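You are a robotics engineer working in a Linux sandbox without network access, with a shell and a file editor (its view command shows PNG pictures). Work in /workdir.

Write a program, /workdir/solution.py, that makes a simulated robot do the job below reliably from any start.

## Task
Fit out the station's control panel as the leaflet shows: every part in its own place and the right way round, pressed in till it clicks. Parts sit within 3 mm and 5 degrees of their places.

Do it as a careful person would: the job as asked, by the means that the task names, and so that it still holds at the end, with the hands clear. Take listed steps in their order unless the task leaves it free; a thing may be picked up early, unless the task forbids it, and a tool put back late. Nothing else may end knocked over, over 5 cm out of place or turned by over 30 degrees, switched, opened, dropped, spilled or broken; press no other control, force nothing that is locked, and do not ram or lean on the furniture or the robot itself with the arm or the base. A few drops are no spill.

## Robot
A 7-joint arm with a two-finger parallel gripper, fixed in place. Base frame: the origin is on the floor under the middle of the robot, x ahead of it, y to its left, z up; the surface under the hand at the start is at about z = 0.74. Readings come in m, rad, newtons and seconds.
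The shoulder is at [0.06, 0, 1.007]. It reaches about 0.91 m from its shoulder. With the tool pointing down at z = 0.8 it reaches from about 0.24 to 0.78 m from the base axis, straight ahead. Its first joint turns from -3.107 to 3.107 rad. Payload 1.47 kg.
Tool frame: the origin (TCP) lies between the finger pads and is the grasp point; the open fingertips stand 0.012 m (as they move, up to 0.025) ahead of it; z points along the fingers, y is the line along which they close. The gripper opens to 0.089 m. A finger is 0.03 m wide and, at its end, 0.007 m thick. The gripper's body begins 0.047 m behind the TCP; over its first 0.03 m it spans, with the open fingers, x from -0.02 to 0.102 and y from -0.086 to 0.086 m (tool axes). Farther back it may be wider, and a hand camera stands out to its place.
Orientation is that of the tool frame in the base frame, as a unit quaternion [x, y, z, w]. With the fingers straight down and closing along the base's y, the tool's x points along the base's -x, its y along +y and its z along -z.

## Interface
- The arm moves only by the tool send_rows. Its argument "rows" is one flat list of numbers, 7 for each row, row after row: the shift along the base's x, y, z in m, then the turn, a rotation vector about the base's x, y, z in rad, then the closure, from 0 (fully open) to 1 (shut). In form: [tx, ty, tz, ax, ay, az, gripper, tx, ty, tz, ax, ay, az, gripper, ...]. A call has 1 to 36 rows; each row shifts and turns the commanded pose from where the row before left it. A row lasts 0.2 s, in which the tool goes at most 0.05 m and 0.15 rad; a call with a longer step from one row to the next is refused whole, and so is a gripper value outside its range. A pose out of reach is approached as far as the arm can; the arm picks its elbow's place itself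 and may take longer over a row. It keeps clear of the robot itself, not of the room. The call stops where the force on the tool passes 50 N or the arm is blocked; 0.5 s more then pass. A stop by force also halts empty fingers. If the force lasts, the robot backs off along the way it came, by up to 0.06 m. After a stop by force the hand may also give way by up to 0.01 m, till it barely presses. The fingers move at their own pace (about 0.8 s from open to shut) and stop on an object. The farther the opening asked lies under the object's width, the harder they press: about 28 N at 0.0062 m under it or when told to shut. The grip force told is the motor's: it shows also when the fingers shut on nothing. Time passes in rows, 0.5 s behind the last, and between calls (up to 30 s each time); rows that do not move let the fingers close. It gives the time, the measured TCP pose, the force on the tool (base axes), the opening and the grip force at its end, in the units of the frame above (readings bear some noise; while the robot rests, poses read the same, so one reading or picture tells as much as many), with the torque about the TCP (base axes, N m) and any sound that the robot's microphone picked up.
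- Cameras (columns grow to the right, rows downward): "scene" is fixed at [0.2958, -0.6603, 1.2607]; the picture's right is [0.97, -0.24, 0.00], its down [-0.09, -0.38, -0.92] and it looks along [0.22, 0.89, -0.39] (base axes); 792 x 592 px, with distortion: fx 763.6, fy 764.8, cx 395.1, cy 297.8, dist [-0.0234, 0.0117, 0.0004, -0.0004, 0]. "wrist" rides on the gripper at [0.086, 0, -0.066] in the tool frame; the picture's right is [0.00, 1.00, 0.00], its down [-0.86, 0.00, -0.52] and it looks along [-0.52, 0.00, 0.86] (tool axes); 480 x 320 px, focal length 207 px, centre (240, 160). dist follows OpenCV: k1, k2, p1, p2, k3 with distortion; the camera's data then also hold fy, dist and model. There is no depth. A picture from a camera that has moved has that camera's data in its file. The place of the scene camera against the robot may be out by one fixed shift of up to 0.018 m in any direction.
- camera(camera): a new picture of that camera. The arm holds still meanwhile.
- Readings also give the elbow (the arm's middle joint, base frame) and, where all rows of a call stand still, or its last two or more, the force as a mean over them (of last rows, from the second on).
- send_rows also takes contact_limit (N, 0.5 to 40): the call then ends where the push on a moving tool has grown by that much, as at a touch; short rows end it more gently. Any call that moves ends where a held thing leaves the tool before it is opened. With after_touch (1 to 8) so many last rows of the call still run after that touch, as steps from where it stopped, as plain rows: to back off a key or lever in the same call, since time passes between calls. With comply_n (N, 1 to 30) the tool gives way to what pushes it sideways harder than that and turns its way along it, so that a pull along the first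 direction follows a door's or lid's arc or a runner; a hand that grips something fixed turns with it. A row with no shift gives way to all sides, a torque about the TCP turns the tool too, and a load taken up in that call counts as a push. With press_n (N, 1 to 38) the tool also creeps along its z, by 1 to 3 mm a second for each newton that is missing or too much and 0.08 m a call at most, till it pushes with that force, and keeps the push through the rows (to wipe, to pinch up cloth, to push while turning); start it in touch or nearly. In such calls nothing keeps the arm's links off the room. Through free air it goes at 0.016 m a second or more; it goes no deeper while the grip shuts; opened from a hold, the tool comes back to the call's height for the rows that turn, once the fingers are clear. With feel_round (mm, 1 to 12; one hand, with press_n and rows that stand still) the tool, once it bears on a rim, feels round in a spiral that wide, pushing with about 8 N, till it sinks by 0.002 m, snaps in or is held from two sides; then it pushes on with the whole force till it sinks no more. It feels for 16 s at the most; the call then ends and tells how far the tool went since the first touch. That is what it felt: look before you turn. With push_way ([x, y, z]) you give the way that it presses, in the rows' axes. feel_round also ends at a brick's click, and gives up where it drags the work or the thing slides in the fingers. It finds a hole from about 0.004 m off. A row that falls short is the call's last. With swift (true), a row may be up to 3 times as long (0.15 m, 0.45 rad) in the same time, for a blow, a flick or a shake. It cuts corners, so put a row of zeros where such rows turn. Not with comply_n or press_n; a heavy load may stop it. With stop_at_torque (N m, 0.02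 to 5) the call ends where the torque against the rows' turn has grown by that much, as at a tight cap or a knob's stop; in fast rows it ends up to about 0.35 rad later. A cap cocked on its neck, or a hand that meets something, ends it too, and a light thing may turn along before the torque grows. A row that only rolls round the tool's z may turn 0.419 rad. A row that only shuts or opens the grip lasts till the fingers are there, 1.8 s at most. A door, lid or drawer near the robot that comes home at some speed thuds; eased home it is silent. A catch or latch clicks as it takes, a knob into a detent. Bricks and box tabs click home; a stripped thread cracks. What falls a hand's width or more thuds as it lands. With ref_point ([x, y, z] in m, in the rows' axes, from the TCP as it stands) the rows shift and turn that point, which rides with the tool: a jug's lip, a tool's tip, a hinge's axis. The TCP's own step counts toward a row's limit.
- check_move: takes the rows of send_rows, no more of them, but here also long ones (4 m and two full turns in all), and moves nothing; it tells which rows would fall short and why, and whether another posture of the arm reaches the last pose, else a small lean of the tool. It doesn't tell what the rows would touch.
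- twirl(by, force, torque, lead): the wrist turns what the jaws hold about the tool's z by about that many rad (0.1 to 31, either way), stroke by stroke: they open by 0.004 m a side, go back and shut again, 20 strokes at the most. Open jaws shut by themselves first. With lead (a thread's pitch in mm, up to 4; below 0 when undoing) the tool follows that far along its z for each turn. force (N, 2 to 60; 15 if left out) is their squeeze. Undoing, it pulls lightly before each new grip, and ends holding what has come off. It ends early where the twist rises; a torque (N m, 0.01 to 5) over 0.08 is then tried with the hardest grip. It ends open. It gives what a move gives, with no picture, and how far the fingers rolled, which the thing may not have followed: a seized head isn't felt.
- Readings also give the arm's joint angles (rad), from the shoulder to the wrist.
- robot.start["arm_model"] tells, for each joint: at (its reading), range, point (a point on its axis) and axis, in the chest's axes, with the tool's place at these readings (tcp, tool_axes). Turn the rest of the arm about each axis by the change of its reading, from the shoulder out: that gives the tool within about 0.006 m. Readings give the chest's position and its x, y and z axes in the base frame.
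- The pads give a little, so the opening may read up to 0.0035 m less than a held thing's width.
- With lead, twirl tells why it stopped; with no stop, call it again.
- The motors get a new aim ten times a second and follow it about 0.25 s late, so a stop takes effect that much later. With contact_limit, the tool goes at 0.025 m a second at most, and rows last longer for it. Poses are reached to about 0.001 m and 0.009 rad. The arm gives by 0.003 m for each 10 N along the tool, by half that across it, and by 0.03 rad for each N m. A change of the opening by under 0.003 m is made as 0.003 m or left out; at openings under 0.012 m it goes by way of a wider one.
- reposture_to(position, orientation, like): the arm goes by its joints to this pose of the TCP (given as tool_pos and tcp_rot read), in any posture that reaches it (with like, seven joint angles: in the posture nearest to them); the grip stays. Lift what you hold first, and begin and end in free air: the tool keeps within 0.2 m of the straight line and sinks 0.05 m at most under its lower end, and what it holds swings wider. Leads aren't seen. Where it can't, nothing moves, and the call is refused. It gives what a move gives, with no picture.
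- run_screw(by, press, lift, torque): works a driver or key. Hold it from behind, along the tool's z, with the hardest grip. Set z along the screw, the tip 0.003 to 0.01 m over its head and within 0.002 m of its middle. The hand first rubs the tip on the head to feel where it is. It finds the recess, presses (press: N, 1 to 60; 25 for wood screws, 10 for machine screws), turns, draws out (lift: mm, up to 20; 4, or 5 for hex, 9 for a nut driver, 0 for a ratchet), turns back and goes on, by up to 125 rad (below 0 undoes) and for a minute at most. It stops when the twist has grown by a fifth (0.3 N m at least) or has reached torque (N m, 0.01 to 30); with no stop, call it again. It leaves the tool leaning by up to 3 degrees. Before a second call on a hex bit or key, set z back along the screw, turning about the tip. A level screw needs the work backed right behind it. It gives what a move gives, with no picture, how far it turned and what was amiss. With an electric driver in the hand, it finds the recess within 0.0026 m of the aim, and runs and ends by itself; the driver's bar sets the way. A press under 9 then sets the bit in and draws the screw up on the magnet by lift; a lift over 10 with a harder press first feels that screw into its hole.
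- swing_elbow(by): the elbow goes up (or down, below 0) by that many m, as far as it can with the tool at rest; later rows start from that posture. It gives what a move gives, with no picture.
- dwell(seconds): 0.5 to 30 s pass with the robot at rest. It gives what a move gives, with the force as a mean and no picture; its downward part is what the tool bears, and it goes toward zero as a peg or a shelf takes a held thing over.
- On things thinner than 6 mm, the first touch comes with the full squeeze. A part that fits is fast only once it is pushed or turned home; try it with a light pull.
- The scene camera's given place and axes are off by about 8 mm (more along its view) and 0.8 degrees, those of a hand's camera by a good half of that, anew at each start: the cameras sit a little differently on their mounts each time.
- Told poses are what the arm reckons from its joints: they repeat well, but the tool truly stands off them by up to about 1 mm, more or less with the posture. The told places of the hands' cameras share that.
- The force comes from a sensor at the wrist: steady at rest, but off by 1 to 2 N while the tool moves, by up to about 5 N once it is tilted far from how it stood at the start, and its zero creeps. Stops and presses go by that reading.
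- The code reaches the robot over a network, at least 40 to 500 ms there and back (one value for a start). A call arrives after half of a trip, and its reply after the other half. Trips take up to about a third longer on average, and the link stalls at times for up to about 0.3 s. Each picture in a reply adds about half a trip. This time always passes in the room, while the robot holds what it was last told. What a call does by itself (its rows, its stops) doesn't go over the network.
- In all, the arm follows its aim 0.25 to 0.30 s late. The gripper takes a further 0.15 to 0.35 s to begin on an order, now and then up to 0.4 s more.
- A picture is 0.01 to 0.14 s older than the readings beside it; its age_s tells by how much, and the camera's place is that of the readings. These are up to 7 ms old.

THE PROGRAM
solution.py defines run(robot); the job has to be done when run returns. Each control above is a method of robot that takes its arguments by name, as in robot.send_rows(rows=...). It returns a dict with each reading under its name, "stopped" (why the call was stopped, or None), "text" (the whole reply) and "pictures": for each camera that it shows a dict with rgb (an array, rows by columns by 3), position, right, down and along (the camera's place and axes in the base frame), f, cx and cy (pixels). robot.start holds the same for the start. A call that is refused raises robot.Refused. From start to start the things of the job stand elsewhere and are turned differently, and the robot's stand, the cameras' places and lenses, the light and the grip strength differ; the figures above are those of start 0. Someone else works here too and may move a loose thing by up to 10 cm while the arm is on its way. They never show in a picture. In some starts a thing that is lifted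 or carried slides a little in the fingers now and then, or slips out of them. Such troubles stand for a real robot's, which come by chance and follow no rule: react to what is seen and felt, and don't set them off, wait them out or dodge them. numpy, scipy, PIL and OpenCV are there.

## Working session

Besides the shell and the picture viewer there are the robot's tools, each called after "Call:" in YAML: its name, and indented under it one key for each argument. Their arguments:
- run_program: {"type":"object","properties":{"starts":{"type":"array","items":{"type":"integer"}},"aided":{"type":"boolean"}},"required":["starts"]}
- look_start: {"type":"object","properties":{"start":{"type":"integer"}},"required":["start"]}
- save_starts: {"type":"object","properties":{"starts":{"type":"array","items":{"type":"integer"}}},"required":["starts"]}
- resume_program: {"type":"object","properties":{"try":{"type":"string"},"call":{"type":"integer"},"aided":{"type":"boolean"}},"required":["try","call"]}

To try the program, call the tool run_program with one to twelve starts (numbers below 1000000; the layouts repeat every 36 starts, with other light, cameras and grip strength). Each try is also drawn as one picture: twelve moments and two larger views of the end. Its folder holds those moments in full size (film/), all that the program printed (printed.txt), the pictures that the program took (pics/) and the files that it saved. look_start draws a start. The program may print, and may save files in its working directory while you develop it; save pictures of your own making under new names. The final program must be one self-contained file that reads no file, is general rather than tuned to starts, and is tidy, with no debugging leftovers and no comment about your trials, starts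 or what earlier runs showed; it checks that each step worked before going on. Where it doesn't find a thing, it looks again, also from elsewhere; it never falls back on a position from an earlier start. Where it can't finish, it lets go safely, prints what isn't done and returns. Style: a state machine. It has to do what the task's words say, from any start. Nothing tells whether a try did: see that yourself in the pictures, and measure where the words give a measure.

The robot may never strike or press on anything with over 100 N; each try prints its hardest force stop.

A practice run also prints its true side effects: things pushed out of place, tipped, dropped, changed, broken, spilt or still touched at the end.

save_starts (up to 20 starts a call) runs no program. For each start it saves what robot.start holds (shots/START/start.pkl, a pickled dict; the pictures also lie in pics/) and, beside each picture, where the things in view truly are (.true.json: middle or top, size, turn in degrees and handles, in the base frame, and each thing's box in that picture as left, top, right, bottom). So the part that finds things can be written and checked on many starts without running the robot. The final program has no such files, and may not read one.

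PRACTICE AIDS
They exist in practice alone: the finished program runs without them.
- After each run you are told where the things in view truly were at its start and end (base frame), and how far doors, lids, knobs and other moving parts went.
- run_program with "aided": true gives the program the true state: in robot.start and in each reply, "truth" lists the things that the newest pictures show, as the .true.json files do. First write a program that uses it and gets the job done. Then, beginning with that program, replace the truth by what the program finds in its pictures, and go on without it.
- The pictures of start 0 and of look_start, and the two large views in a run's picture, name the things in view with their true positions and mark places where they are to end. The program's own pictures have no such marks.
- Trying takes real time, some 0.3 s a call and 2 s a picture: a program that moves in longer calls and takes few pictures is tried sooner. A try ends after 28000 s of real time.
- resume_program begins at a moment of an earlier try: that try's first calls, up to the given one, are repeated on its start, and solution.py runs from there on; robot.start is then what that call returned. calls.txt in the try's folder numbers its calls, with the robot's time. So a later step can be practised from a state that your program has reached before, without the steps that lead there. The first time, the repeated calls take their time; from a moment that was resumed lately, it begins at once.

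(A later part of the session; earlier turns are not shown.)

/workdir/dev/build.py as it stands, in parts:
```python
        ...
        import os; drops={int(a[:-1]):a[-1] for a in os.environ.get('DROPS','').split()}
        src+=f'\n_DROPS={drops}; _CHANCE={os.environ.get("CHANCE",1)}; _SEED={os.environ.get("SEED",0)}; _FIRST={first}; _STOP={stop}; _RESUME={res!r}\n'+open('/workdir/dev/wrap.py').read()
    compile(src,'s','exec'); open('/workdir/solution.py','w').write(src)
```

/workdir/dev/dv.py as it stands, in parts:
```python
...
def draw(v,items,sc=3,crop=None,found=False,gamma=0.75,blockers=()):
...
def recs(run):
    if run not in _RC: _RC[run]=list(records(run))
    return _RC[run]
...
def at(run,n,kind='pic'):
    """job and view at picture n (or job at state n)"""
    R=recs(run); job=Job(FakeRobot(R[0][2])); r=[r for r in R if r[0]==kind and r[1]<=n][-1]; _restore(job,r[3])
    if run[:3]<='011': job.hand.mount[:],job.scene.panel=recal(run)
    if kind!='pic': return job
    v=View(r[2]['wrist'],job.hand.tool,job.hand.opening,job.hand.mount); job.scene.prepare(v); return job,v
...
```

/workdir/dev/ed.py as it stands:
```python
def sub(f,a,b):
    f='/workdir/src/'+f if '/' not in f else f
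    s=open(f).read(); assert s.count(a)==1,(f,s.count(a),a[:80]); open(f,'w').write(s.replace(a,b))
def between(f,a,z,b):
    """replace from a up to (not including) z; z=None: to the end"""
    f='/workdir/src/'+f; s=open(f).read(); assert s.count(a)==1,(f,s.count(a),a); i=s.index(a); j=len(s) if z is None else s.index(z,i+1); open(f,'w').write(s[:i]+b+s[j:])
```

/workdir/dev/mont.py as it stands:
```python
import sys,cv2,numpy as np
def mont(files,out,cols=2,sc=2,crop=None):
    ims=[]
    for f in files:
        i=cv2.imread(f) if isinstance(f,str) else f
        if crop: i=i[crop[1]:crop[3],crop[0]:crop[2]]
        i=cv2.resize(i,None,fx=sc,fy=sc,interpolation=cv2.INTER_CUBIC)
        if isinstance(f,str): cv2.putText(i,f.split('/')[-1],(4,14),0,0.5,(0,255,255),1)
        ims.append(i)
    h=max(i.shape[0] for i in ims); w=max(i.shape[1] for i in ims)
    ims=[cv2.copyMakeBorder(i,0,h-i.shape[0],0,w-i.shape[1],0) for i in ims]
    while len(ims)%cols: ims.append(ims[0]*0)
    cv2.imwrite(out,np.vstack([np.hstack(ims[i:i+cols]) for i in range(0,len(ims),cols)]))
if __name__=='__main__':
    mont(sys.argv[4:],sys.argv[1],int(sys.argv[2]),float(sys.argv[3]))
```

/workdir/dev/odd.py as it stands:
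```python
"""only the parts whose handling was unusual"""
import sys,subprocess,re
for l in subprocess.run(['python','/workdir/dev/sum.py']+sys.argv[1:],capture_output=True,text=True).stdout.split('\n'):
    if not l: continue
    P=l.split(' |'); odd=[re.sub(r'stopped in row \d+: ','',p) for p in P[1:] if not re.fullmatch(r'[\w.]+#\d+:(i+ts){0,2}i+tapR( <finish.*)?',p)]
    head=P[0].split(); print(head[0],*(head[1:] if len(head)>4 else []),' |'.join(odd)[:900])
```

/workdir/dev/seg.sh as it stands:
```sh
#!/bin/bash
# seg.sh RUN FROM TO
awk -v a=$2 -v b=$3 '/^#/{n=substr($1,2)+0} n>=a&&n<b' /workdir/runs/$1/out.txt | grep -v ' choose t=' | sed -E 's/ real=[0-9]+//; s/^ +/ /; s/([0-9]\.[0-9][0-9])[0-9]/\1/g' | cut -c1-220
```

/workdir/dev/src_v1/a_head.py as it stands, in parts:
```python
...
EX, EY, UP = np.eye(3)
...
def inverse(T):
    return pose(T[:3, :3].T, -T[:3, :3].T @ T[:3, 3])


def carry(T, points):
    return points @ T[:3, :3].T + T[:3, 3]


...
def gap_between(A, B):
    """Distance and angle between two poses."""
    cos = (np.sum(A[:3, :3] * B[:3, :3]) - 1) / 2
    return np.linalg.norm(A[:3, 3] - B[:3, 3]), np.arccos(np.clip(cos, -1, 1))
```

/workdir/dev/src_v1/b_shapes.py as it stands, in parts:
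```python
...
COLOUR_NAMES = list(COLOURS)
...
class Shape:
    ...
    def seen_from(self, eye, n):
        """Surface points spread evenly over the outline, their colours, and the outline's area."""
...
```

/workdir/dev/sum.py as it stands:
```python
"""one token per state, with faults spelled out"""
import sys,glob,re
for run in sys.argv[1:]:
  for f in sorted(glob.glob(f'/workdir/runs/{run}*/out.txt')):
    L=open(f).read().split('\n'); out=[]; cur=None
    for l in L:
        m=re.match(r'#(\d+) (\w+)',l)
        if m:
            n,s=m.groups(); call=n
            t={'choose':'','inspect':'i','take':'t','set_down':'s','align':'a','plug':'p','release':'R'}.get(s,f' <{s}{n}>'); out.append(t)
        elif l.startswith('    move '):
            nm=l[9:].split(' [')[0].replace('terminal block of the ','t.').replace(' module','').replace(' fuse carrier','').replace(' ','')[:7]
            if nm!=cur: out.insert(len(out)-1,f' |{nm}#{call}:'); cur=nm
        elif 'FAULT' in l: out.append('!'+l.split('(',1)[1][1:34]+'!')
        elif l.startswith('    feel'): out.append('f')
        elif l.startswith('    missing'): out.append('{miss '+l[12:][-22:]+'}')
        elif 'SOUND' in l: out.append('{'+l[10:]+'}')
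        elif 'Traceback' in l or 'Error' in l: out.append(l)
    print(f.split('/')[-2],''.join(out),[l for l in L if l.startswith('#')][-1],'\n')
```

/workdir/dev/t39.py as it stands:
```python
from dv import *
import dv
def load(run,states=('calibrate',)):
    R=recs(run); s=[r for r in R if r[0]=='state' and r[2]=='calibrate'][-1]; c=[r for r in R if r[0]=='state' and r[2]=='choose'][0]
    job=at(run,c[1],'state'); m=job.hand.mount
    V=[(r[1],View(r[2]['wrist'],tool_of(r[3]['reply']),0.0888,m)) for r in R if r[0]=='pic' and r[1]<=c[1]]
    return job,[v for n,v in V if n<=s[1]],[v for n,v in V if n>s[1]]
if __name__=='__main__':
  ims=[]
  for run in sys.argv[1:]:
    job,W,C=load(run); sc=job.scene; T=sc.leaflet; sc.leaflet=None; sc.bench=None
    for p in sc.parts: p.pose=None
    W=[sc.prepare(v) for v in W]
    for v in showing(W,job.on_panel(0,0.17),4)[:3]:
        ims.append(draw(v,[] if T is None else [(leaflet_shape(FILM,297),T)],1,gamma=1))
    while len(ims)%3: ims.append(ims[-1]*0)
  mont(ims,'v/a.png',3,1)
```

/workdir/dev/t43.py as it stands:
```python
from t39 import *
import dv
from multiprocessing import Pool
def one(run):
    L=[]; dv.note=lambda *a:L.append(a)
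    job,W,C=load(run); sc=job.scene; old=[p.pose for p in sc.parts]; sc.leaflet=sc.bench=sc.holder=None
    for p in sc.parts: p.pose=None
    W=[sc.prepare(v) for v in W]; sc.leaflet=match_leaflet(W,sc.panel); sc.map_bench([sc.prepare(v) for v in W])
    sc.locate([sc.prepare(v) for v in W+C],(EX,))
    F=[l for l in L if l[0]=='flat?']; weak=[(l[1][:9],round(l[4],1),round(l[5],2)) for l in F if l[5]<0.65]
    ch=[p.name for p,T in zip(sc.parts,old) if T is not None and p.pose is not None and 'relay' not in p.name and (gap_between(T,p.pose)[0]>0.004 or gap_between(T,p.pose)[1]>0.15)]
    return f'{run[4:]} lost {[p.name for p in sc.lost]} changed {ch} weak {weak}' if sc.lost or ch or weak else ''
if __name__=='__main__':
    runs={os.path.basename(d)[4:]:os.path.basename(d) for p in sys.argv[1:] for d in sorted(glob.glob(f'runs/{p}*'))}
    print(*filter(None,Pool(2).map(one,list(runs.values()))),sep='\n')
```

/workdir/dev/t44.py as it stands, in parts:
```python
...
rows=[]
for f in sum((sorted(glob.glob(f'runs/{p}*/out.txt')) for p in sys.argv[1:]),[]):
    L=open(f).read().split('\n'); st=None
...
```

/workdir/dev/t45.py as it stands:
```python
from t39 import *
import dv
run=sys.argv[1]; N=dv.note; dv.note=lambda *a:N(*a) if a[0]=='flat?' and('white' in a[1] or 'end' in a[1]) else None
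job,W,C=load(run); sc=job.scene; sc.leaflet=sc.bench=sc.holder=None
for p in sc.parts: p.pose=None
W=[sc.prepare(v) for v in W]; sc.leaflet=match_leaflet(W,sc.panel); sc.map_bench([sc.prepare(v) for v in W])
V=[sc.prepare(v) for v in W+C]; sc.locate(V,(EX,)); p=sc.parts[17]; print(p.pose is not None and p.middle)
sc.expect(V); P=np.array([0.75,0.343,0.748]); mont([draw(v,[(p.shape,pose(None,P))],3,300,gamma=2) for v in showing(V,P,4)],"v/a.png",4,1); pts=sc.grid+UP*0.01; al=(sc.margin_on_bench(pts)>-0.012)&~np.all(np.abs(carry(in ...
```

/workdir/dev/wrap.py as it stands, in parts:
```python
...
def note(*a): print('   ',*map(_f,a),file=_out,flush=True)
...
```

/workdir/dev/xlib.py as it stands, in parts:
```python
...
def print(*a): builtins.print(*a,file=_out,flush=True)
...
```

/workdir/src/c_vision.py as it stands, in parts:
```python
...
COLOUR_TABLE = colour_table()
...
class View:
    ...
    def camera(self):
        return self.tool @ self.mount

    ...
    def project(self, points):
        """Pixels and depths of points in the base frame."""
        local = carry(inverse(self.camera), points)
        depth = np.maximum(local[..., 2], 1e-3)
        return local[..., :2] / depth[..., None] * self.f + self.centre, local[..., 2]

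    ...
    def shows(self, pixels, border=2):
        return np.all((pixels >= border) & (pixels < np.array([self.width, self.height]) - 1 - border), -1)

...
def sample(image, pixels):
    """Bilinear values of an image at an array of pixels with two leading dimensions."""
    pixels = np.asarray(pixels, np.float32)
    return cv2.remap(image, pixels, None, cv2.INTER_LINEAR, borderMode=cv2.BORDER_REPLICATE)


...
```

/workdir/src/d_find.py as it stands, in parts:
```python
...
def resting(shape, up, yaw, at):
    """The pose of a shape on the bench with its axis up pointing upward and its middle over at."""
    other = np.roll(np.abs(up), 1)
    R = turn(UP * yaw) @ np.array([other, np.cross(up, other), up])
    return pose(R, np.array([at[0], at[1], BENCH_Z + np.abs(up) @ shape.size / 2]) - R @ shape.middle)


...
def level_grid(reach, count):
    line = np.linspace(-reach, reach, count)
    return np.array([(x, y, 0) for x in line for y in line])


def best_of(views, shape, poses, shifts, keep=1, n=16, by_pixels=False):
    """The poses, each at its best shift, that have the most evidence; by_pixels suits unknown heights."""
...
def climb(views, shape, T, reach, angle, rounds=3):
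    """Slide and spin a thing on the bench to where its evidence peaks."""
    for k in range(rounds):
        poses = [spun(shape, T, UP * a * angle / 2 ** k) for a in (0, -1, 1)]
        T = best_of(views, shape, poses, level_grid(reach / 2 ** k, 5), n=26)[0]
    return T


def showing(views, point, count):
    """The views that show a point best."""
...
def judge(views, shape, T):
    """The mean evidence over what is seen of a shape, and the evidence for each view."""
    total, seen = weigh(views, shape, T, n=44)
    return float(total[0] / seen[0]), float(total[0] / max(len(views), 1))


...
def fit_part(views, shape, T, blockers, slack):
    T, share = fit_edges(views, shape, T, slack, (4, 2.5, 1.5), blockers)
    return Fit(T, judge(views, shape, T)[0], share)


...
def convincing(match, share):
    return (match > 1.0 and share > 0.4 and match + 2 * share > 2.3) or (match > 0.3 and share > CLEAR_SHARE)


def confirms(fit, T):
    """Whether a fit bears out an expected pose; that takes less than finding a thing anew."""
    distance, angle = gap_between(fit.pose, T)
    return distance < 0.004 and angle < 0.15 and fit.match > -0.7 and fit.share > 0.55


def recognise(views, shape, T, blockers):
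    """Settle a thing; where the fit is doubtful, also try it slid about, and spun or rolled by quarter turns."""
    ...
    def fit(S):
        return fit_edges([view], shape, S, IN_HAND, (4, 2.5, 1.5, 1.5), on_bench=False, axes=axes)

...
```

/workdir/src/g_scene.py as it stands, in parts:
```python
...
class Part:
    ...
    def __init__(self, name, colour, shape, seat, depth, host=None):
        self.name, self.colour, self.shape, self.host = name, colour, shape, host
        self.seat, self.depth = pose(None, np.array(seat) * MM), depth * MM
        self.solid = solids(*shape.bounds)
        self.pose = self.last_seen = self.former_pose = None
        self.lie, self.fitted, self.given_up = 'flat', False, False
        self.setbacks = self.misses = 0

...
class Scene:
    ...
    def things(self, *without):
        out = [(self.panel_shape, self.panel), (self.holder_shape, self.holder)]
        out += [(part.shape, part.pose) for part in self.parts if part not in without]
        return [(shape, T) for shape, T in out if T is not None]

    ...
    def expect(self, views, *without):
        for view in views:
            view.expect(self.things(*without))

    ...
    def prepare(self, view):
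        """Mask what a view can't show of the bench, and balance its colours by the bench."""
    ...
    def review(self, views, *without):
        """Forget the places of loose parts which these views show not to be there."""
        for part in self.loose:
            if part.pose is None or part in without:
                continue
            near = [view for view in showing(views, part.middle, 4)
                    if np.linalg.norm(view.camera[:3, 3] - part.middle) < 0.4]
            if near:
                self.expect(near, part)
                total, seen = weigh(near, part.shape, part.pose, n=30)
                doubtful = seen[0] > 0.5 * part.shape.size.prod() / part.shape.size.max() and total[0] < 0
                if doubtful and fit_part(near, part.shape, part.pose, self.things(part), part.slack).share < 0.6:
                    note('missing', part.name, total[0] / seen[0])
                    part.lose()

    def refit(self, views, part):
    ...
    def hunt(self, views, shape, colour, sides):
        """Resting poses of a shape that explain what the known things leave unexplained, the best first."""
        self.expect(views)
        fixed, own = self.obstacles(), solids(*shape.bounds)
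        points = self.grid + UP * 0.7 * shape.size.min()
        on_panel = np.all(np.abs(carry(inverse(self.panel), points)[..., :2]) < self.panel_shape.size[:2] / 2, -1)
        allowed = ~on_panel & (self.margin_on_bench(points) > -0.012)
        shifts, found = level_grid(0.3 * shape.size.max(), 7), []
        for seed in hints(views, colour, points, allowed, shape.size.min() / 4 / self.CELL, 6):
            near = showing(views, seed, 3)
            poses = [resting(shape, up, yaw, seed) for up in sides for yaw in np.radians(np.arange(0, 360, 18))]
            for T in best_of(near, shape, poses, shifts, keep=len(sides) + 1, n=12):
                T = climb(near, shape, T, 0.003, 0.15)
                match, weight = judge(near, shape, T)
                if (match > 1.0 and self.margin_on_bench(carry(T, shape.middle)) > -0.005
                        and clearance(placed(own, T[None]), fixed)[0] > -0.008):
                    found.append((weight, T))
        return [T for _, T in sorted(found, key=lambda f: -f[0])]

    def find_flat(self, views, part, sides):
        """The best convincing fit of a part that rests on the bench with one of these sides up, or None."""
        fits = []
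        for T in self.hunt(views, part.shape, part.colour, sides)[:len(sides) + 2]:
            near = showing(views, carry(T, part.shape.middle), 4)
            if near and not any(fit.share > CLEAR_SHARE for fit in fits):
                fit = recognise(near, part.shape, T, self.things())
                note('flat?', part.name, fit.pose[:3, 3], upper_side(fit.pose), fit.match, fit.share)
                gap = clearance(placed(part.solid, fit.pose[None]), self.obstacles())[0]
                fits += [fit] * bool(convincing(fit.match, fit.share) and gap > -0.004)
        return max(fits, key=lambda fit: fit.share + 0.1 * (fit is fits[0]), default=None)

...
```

View /workdir/v/a.png

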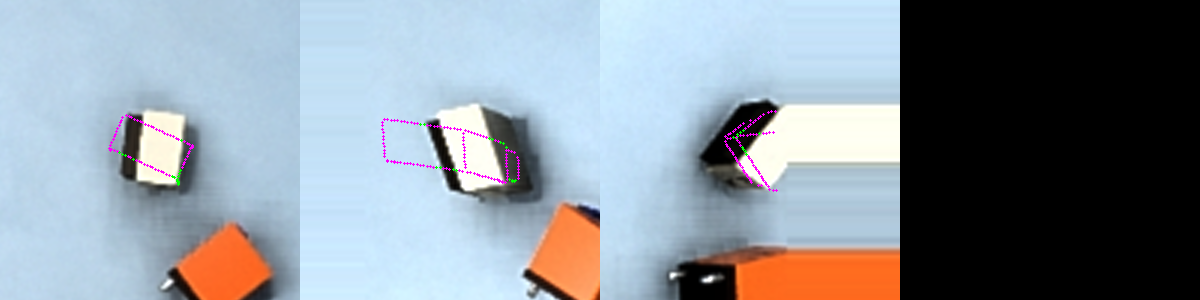

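```bash
cd /workdir && cat >> dev/t45.py <<'E'
for T in sc.hunt(V,p.shape,'white',(EX,)): print(T[:3,3],judge(showing(V,T[:3,3],3),p.shape,T))
near=showing(V,P,3); T=best_of(near,p.shape,[resting(p.shape,EX,a,P) for a in np.arange(0,6.3,.3)],level_grid(0.009,7))[0]; T=climb(near,p.shape,T,0.003,0.15); print(judge(near,p.shape,T),recognise(near,p.shape,T,sc.things())[1:])
for v in near:
    u=np.rint(v.project(carry(T,np.array([0.0075,0,0.016])))[0]).astype(int); print(v.raw[min(u[1],319),min(u[0],479)],v.image[min(u[1],319),min(u[0],479)],np.median(v.raw[(v.top==0)&~v.blind&(v.bare==0)],0),judge([v],p.shape,T))
E
python dev/t45.py 022_start68 | tail -12
```

```text
 [0.554  0.2679 0.75  ]
 [0.326  0.7659 0.75  ]]
[0.5092 0.5486 0.7475] (2.5657237877539134, 0.002004368352377703)
[0.509  0.5492 0.7475] (2.566194803356107, 0.0020015529866669606)
[0.4899 0.5685 0.7475] (2.5459684956251025, 0.0019425964067236398)
[0.4901 0.5684 0.7475] (2.548753905993413, 0.0019355247790362358)
[0.7492 0.3576 0.7475] (2.0625002346851566, 0.0016745349472234849)
[0.749  0.3576 0.7475] (2.0450813320035794, 0.0016624867678403082)
(2.0073732568343106, 0.0016379361614979181) (2.065129692798175, 0.6900550640962151)
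[255. 251. 239.] [163.7368 172.2549 172.3023] [190. 206. 217.] (2.3294658754448463, 0.0019028932779089232)
[254. 254. 248.] [156.5051 167.7359 172.3767] [197. 213. 224.] (1.6422884579735697, 0.0014226777208787467)
[255. 255. 248.] [156.3316 170.     174.7273] [201. 216. 225.] (2.0768752301479303, 0.0015882374857060849)
```

```bash
cd /workdir && cat > /tmp/e.py <<'E'
import sys; sys.path.insert(0,'/workdir/dev')
from ed import *
sub('g_scene.py','[:len(sides) + 2]:','[:len(sides) + 6]:')
sub('g_scene.py','fixed)[0] > -0.008):','fixed)[0] > -0.005):')
E
python /tmp/e.py; python dev/t43.py 016 018 022 | cut -c1-200 | grep -v "lost \[\] changed \[\]"; python dev/build.py dev
```

```text
start50 lost ['power module'] changed ['processor module'] weak [('processor', 2.1, 0.45), ('processor', 2.1, 0.45)]
start54 lost [] changed ['processor module'] weak [('processor', 2.0, 0.47), ('processor', 2.0, 0.59), ('processor', 1.0, 0.39), ('processor', 1.2, 0.54), ('analogue ', 2.3, 0.65), ('analogue ', 2.3, 
start63 lost ['power module'] changed [] weak [('processor', 1.3, 0.56), ('processor', 1.3, 0.56)]
```

Call:
run_program:
  starts: [68]

```text
start 68: the program ran to its end; ended at 1964 s after 829 calls; force stops 0; side effects: none; picture: runs/023_start68/film.png
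truly, at the start (base frame, m): power module middle [0.189, 0.597, 0.761], turned -27.0 degrees; processor module middle [0.358, 0.369, 0.761], turned -58.0 degrees; input module middle [0.306, 0.784, 0.754], turned -60.0 degrees; output module middle [0.319, 0.631, 0.754], turned -97.0 degrees; analogue module middle [0.23, 0.504, 0.754], turned -84.0 degrees; end module middle [0.381, 0.692, 0.752], turned 29.0 degrees; orange terminal block middle [0.741, 0.044, 0.748], turned 6.0 degrees; green terminal block middle [0.529, 0.229, 0.748], turned -179.0 degrees; red terminal block middle [0.782, 0.14, 0.748], turned 42.0 degrees; blue terminal block middle [0.347, 0.284, 0.748], turned -61.0 degrees; memory card middle [0.421, 0.279, 0.76], turned -45.0 degrees; plug-in relay middle [0.713, 0.299, 0.751], turned -27.0 degrees; plug-in relay middle [0.575, 0.27, 0.751], turned 144.0 degrees; plug-in relay middle [0.653, 0.173, 0.751], turned 129.0 degrees; plug-in relay middle [0.63, 0.035, 0.751], turned -126.0 degrees; purple fuse carrier middle [0.635, 0.327, 0.747], turned -73.0 degrees
truly, at the end (base frame, m): power module middle [0.189, 0.597, 0.761], turned -27.0 degrees; processor module middle [0.358, 0.369, 0.761], turned -58.0 degrees; input module middle [0.492, 0.494, 0.796], turned -45.0 degrees; output module middle [0.513, 0.473, 0.796], turned -45.0 degrees; analogue module middle [0.534, 0.452, 0.797], turned -45.0 degrees; end module middle [0.554, 0.432, 0.784], turned -45.0 degrees; orange terminal block middle [0.741, 0.044, 0.748], turned 6.0 degrees; green terminal block middle [0.495, 0.498, 0.834], turned -46.0 degrees; red terminal block middle [0.516, 0.476, 0.834], turned -45.0 degrees; blue terminal block middle [0.537, 0.456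, 0.834], turned -45.0 degrees; memory card middle [0.421, 0.279, 0.76], turned -45.0 degrees; plug-in relay middle [0.692, 0.25, 0.751], turned -89.0 degrees; plug-in relay middle [0.397, 0.45, 0.792], turned -45.0 degrees; plug-in relay middle [0.337, 0.51, 0.792], turned -45.0 degrees; plug-in relay middle [0.367, 0.48, 0.792], turned -45.0 degrees; purple fuse carrier middle [0.463, 0.384, 0.781], turned -45.0 degrees
Not fitted: power module, processor module, terminal block of the power module, memory card, relay 4
```

```bash
cd /workdir && python dev/odd.py 023; bash dev/seg.sh 023_start68 0 75 | grep -v "ways\|travel\|flat? relay\|flat? term"| cut -c1-130 | head -70
```

```text
023_start68 <find_panel0> <survey4> <find_leaflet23> <calibrate23> <find_parts34> powerfl#42:iiiiiiiiiiiiiiiiiii <search80>iiiiiii <search100>iiiii |process#116:i{miss analogue module -2.77} <search118>iiiiiiiiiiiiiiiiiiiiiiiiiiiiii |inputfl#184:its!the held thing! <recover195> <search197>itsitap <try_pull231>apR |relay1f#451:its!the held thing! <recover458> <search460>ita!the held thing ! <recover475> <search477>iitsitsitapR |relay4f#585:itsi{miss ite fuse carrier -0.23} <search598>i{miss ite fuse carrier -0.56} <search602>i{miss ite fuse carrier -0.56} <search606>i{miss ite fuse carrier -0.44} <search610>i{miss ite fuse carrier -0.80} <search614>i{miss ite fuse carrier -0.38} <search618>i{miss ite fuse carrier -0.67} <search622>i{miss ite fuse carrier -0.74} <search626>i{miss ite fuse carrier -0.74} <search630>i{miss ite fuse carrier -0.93} <search634>i{miss ite fuse carrier -0.86} <search638>i{miss ite fuse carrier -0.63} <search642>i{miss ite fuse carrier -0.81} <
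#0 find_panel t=0
 panel [0.46 0.46 0.74] 0.67
#4 survey t=6
 survey 0.83
#23 find_leaflet t=31
 leaflet 8555.39 0.99 [-0.05 0.18 0.00] -0.0172
#23 calibrate t=31
 calibrate 0.82 [0.46 0.46 0.74]
#34 find_parts t=50
 flat? processor module [0.37 0.34 0.76] [1 0 0] 2.48 0.55
 flat? processor module [0.37 0.34 0.76] [1 0 0] 2.48 0.55
 flat? processor module [0.21 0.58 0.76] [1 0 0] 1.35 0.72
 flat? power module [0.37 0.34 0.76] [-1 -0 -0] 1.01 0.60
 flat? power module [0.37 0.34 0.76] [-1 -0 -0] 1.01 0.60
 flat? input module [0.32 0.75 0.75] [1 0 0] 2.68 0.89
 flat? output module [0.31 0.6 0.75] [1 0 0] 2.67 0.88
 flat? analogue module [0.23 0.47 0.75] [1 0 0] 2.56 0.89
 flat? end module [0.39 0.7 0.75] [1 0 0] 2.10 0.79
 holder [0.42 0.28 0.74] 0.68 [2.60 0.00] [2.28 0.00]
 flat? purple fuse carrier [0.63 0.31 0.74] [1 0 0] 2.32 0.84
 flat? yellow fuse carrier [0.46 0.18 0.74] [1 0 0] 2.52 0.87
 flat? white fuse carrier [0.74 0.35 0.74] [1 0 0] 2.03 0.67
 flat? white fuse carrier [0.74 0.35 0.74] [1 0 0] 2.03 0.67
 flat? power module [0.37 0.34 0.76] [-1 -0 -0] 1.01 0.60
 flat? power module [0.37 0.34 0.76] [-1 -0 -0] 1.01 0.60
 flat? power module [0.37 0.34 0.76] [-1 -0 -0] 1.01 0.60
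 flat? power module [0.37 0.34 0.76] [-1 -0 -0] 1.01 0.60
 flat? power module [0.37 0.34 0.76] [-1 -0 -0] 1.01 0.60
 flat? power module [0.37 0.34 0.76] [-1 -0 -0] 1.01 0.60
 flat? power module [0.37 0.34 0.76] [-1 -0 -0] 1.01 0.60
 flat? power module [0.37 0.34 0.76] [-1 -0 -0] 1.01 0.60
 flat? power module [0.37 0.34 0.76] [1 0 0] 1.35 0.55
 flat? power module [0.37 0.34 0.76] [-1 -0 -0] 1.20 0.58
#42 inspect t=108
 move power module flat [1 0 0] [0 0 1] 1.96
 refit power module flat [0.06 3.12] [1 0 0] 1.08 0.66
#44 inspect t=116
 move power module flat [1 0 0] [0 0 1] 2.59
 refit power module flat [0.06 3.13] [1 0 0] 2.19 0.70
#46 inspect t=124
 move power module flat [1 0 0] [0 0 1] 1.84
 refit power module flat [0.06 3.12] [1 0 0] 1.08 0.68
#48 inspect t=131
 move power module flat [1 0 0] [0 0 1] 2.59
 refit power module flat [0.05 3.12] [1 0 0] 2.21 0.68
#50 inspect t=139
 move power module flat [1 0 0] [0 0 1] 2.26
 refit power module flat [0.06 3.12] [1 0 0] 1.05 0.68
#52 inspect t=146
 move power module flat [1 0 0] [0 0 1] 2.59
 refit power module flat [0.06 3.13] [1 0 0] 2.20 0.70
#54 inspect t=154
 move power module flat [1 0 0] [0 0 1] 1.84
 refit power module flat [0.06 3.13] [1 0 0] 1.01 0.69
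#56 inspect t=161
 move power module flat [1 0 0] [0 0 1] 2.59
 refit power module flat [0.05 3.13] [1 0 0] 2.18 0.69
#58 inspect t=169
 move power module flat [1 0 0] [0 0 1] 1.84
 refit power module flat [0.05 3.13] [1 0 0] 1.07 0.70
#60 inspect t=176
 move power module flat [1 0 0] [0 0 1] 2.59
 refit power module flat [0.06 3.13] [1 0 0] 2.19 0.70
#62 inspect t=184
 move power module flat [1 0 0] [0 0 1] 1.84
 refit power module flat [0.06 3.13] [1 0 0] 1.07 0.68
#64 inspect t=192
 move power module flat [1 0 0] [0 0 1] 2.59
 refit power module flat [0.06 3.13] [1 0 0] 2.17 0.70
#66 inspect t=199
```

```bash
cd /workdir && cat > dev/t46.py <<'E'
from t39 import *
import dv
from multiprocessing import Pool
G,K=COLOUR_NAMES.index('grey'),COLOUR_NAMES.index('coal')
def ratio(views,shape,T):
    out=[]
    for v in views:
        pts,own,_=shape.seen_from(carry(inverse(T),v.camera[:3,3]),24); px=v.project(carry(T,pts[own==shape.colour[0]]))[0]; px=np.rint(px[v.shows(px)]).astype(int); px=px[~v.blind[px[:,1],px[:,0]]]
        c=v.code[px[:,1],px[:,0]]; out.append(np.clip(COLOUR_TABLE[G,c]-COLOUR_TABLE[K,c],-3,3))
    return np.concatenate(out).mean()
def one(run):
    dv.note=lambda *a:None
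    job,W,C=load(run); sc=job.scene; V=[sc.prepare(v) for v in W+C]; R=recs(run); out=[]
    for k in(0,1):
        s=[r for r in R if r[0]=='state' and r[2]=='take' and r[3]['move'][0]==k]
        if not s: out+=[np.nan]*2; continue
        T=s[0][3]['parts'][k]['pose']; p=sc.parts[k]; near=showing(V,carry(T,p.shape.middle),4)
        ok=near and p.pose is not None and gap_between(p.pose,T)[0]<0.08
        out.append(ratio(near,p.shape,T) if ok else np.nan); out.append(ratio([at(run,s[0][1])[1]],p.shape,T))
    return out
if __name__=='__main__':
    runs={os.path.basename(d)[4:]:os.path.basename(d) for p in sys.argv[1:] for d in sorted(glob.glob(f'runs/{p}*'))}
    A=np.array(Pool(2).map(one,list(runs.values()))); np.set_printoptions(precision=1,linewidth=200); print(np.sort(A.T))
E
python dev/t46.py 016 018 022; bash dev/seg.sh 023_start68 594 606 | grep -v "ways\|travel"| cut -c1-130
```

```text
[[-0.4  0.4  0.9  1.   1.1  1.1  1.2  1.2  1.3  1.4  1.4  1.5  1.5  1.6  1.6  1.7  1.7  1.7  1.8  1.9  2.   2.   2.1  2.2  2.2  2.4  nan]
 [ 0.2  0.2  0.4  0.5  0.6  0.6  0.7  0.7  0.8  0.8  1.1  1.1  1.2  1.2  1.5  1.6  1.7  2.   2.   2.4  2.4  2.4  2.5  2.5  2.5  2.7  2.8]
 [-2.9 -2.9 -2.8 -2.7 -2.7 -2.6 -2.6 -2.6 -2.6 -2.5 -2.5 -2.5 -2.5 -2.4 -2.3 -2.2 -2.1 -2.1 -2.1 -2.  -1.9 -1.9 -1.7 -1.6 -1.6 -1.4 -0.2]
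 [-3.  -2.9 -2.9 -2.9 -2.9 -2.9 -2.9 -2.9 -2.9 -2.9 -2.9 -2.8 -2.8 -2.8 -2.8 -2.7 -2.7 -2.7 -2.7 -2.6 -2.5 -2.4 -1.9 -1.8 -1.5 -1.2 -1. ]]
#596 inspect t=1444
 move relay 4 flat [1 0 0] [0 0 1] 2.14
 missing white fuse carrier -0.23
 refit relay 4 flat [0.00 0.00] [1 0 0] 2.58 0.93
#598 search t=1449
 refit relay 4 flat [0.00 0.00] [1 0 0] 2.45 0.92
 refit purple fuse carrier flat [0.00 0.00] [1 0 0] 2.42 0.93
 flat? white fuse carrier [0.74 0.35 0.74] [1 0 0] 2.52 0.96
#600 inspect t=1454
 move relay 4 flat [1 0 0] [0 0 1] 2.14
 missing white fuse carrier -0.56
 refit relay 4 flat [0.00 0.00] [1 0 0] 2.55 0.93
#602 search t=1459
 refit relay 4 flat [0.00 0.00] [1 0 0] 2.48 0.92
 refit purple fuse carrier flat [0 0.00] [1 0 0] 2.43 0.93
 flat? white fuse carrier [0.74 0.35 0.74] [1 0 0] 2.57 0.97
#604 inspect t=1464
 move relay 4 flat [1 0 0] [0 0 1] 2.14
 missing white fuse carrier -0.56
 refit relay 4 flat [0.00 0.00] [1 0 0] 2.51 0.95
```

```bash
cd /workdir && python - <<'E'
s=open('dev/t46.py').read()
s=s.replace("px=v.project(carry(T,pts[own==shape.colour[0]]))[0]","w=carry(T,pts[own==shape.colour[0]]); px=v.project(w[w[:,2]>w[:,2].max()-0.001])[0]")
s=s.replace("c=v.code[px[:,1],px[:,0]]; out.append(np.clip(COLOUR_TABLE[G,c]-COLOUR_TABLE[K,c],-3,3))","out.append(v.image[px[:,1],px[:,0]].mean(1))").replace("np.concatenate(out).mean()","np.median(np.concatenate(out))").replace("precision=1","precision=0")
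open('dev/t47.py','w').write(s)
E
python dev/t47.py 016 018 022; cat > dev/t48.py <<'E'
from dv import *
ims=[]
for n in (598,602):
    job,v=at('023_start68',n); p=job.scene.parts[17]; job.scene.expect([v],p); print(judge([v],p.shape,p.pose),fit_part([v],p.shape,p.pose,job.scene.things(p),p.slack)[1:],np.linalg.norm(v.camera[:3,3]-p.middle))
    ims+=[draw(v,[(p.shape,p.pose)],3,320,gamma=2)]
ims+=[cv2.resize(draw(v,[],1,gamma=2),(480,320))[:,80:400]]
mont(ims,'v/a.png',3,1)
E
rm -f v/a.png; python dev/t48.py
```

```text
[[ 88. 115. 116. 117. 120. 121. 122. 122. 124. 124. 125. 125. 128. 128. 129. 129. 130. 130. 132. 136. 137. 138. 139. 140. 140. 140.  nan]
 [ 95.  99. 104. 105. 106. 107. 109. 111. 112. 114. 115. 116. 119. 119. 122. 123. 125. 125. 126. 126. 126. 127. 128. 129. 131. 132. 142.]
 [ 21.  25.  27.  28.  30.  31.  32.  32.  32.  32.  33.  33.  34.  34.  34.  36.  36.  37.  38.  40.  40.  40.  44.  45.  61.  65. 113.]
 [ 15.  15.  16.  17.  20.  23.  24.  24.  26.  27.  28.  28.  28.  29.  30.  31.  35.  35.  36.  36.  37.  39.  45.  49.  58.  62.  67.]]
(-0.2601955604524177, -0.0001834196954397884) (-0.19415217473485455, 0.5105119942026959) 0.24713775552051676
(-0.5013168973839425, -0.000335712945335384) (-0.4614396724151405, 0.3966156991997005) 0.24702980724634188
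```

View /workdir/v/a.png

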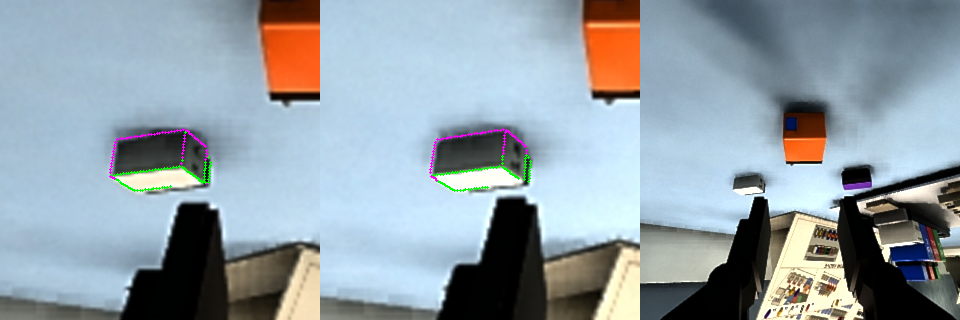

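```bash
cd /workdir && cat > /tmp/e.py <<'E'
import sys; sys.path.insert(0,'/workdir/dev')
from ed import *
sub('d_find.py','''def confirms(fit, T):''','''def looks_dark(views, shape, T):
    """Whether the top of a resting thing is dark.  Its shaded sides can't tell grey from black."""
    points = carry(T, shape.middle) + level_grid(0.012, 5)
    points[:, 2] = carry(T, shape.corners)[..., 2].max()
    return np.median([sample(view.image, view.project(points[None])[0]) for view in views]) < 80


def confirms(fit, T):''')
sub('g_scene.py','''                fits += [fit] * bool(convincing(fit.match, fit.share) and gap > -0.004)
''','''                mistaken = part.colour == ('grey' if looks_dark(near, part.shape, fit.pose) else 'coal')
                fits += [fit] * bool(convincing(fit.match, fit.share) and gap > -0.004 and not mistaken)
''')
sub('g_scene.py','''            if part.pose is None or part in without:
                continue
''','''            if part.pose is None or part in without or part.alarms > 3:
                continue
''')
sub('g_scene.py','''part.shape.size.max() and total[0] < 0
''','''part.shape.size.max() and total[0] < -1.4 * seen[0]
''')
sub('g_scene.py','''                    note('missing', part.name, total[0] / seen[0])
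''','''                    note('missing', part.name, total[0] / seen[0])
                    part.alarms += 1
''')
sub('g_scene.py','self.setbacks = self.misses = 0','self.setbacks = self.misses = self.alarms = 0')
E
python /tmp/e.py; grep -h "missing" runs/01[68]*/out.txt runs/02[012]*/out.txt | awk '{print $NF}' | sort -n | tr '\n' ' '; python dev/t43.py 016 018 022 | cut -c1-200 | grep -v "lost \[\] changed \[\]"; python dev/build.py dev
```

```text
-3.00 -3.00 -3.00 -3.00 -3.00 -3.00 -3.00 -3.00 -3.00 -2.68 -2.61 -1.42 -1.27 -0.72 -0.69 -0.35 -0.03011 0.32 0.40 0.41 0.44 0.55 0.57 0.58 0.60 0.60 0.64 0.66 0.67 0.69 0.72 0.78 0.78 start54 lost [] changed ['processor module'] weak [('processor', 2.0, 0.47), ('processor', 2.0, 0.59), ('processor', 1.0, 0.39), ('processor', 1.2, 0.54), ('analogue ', 2.3, 0.65), ('analogue ', 2.3, 
start63 lost ['power module'] changed [] weak [('processor', 1.3, 0.56), ('processor', 1.3, 0.56)]
```

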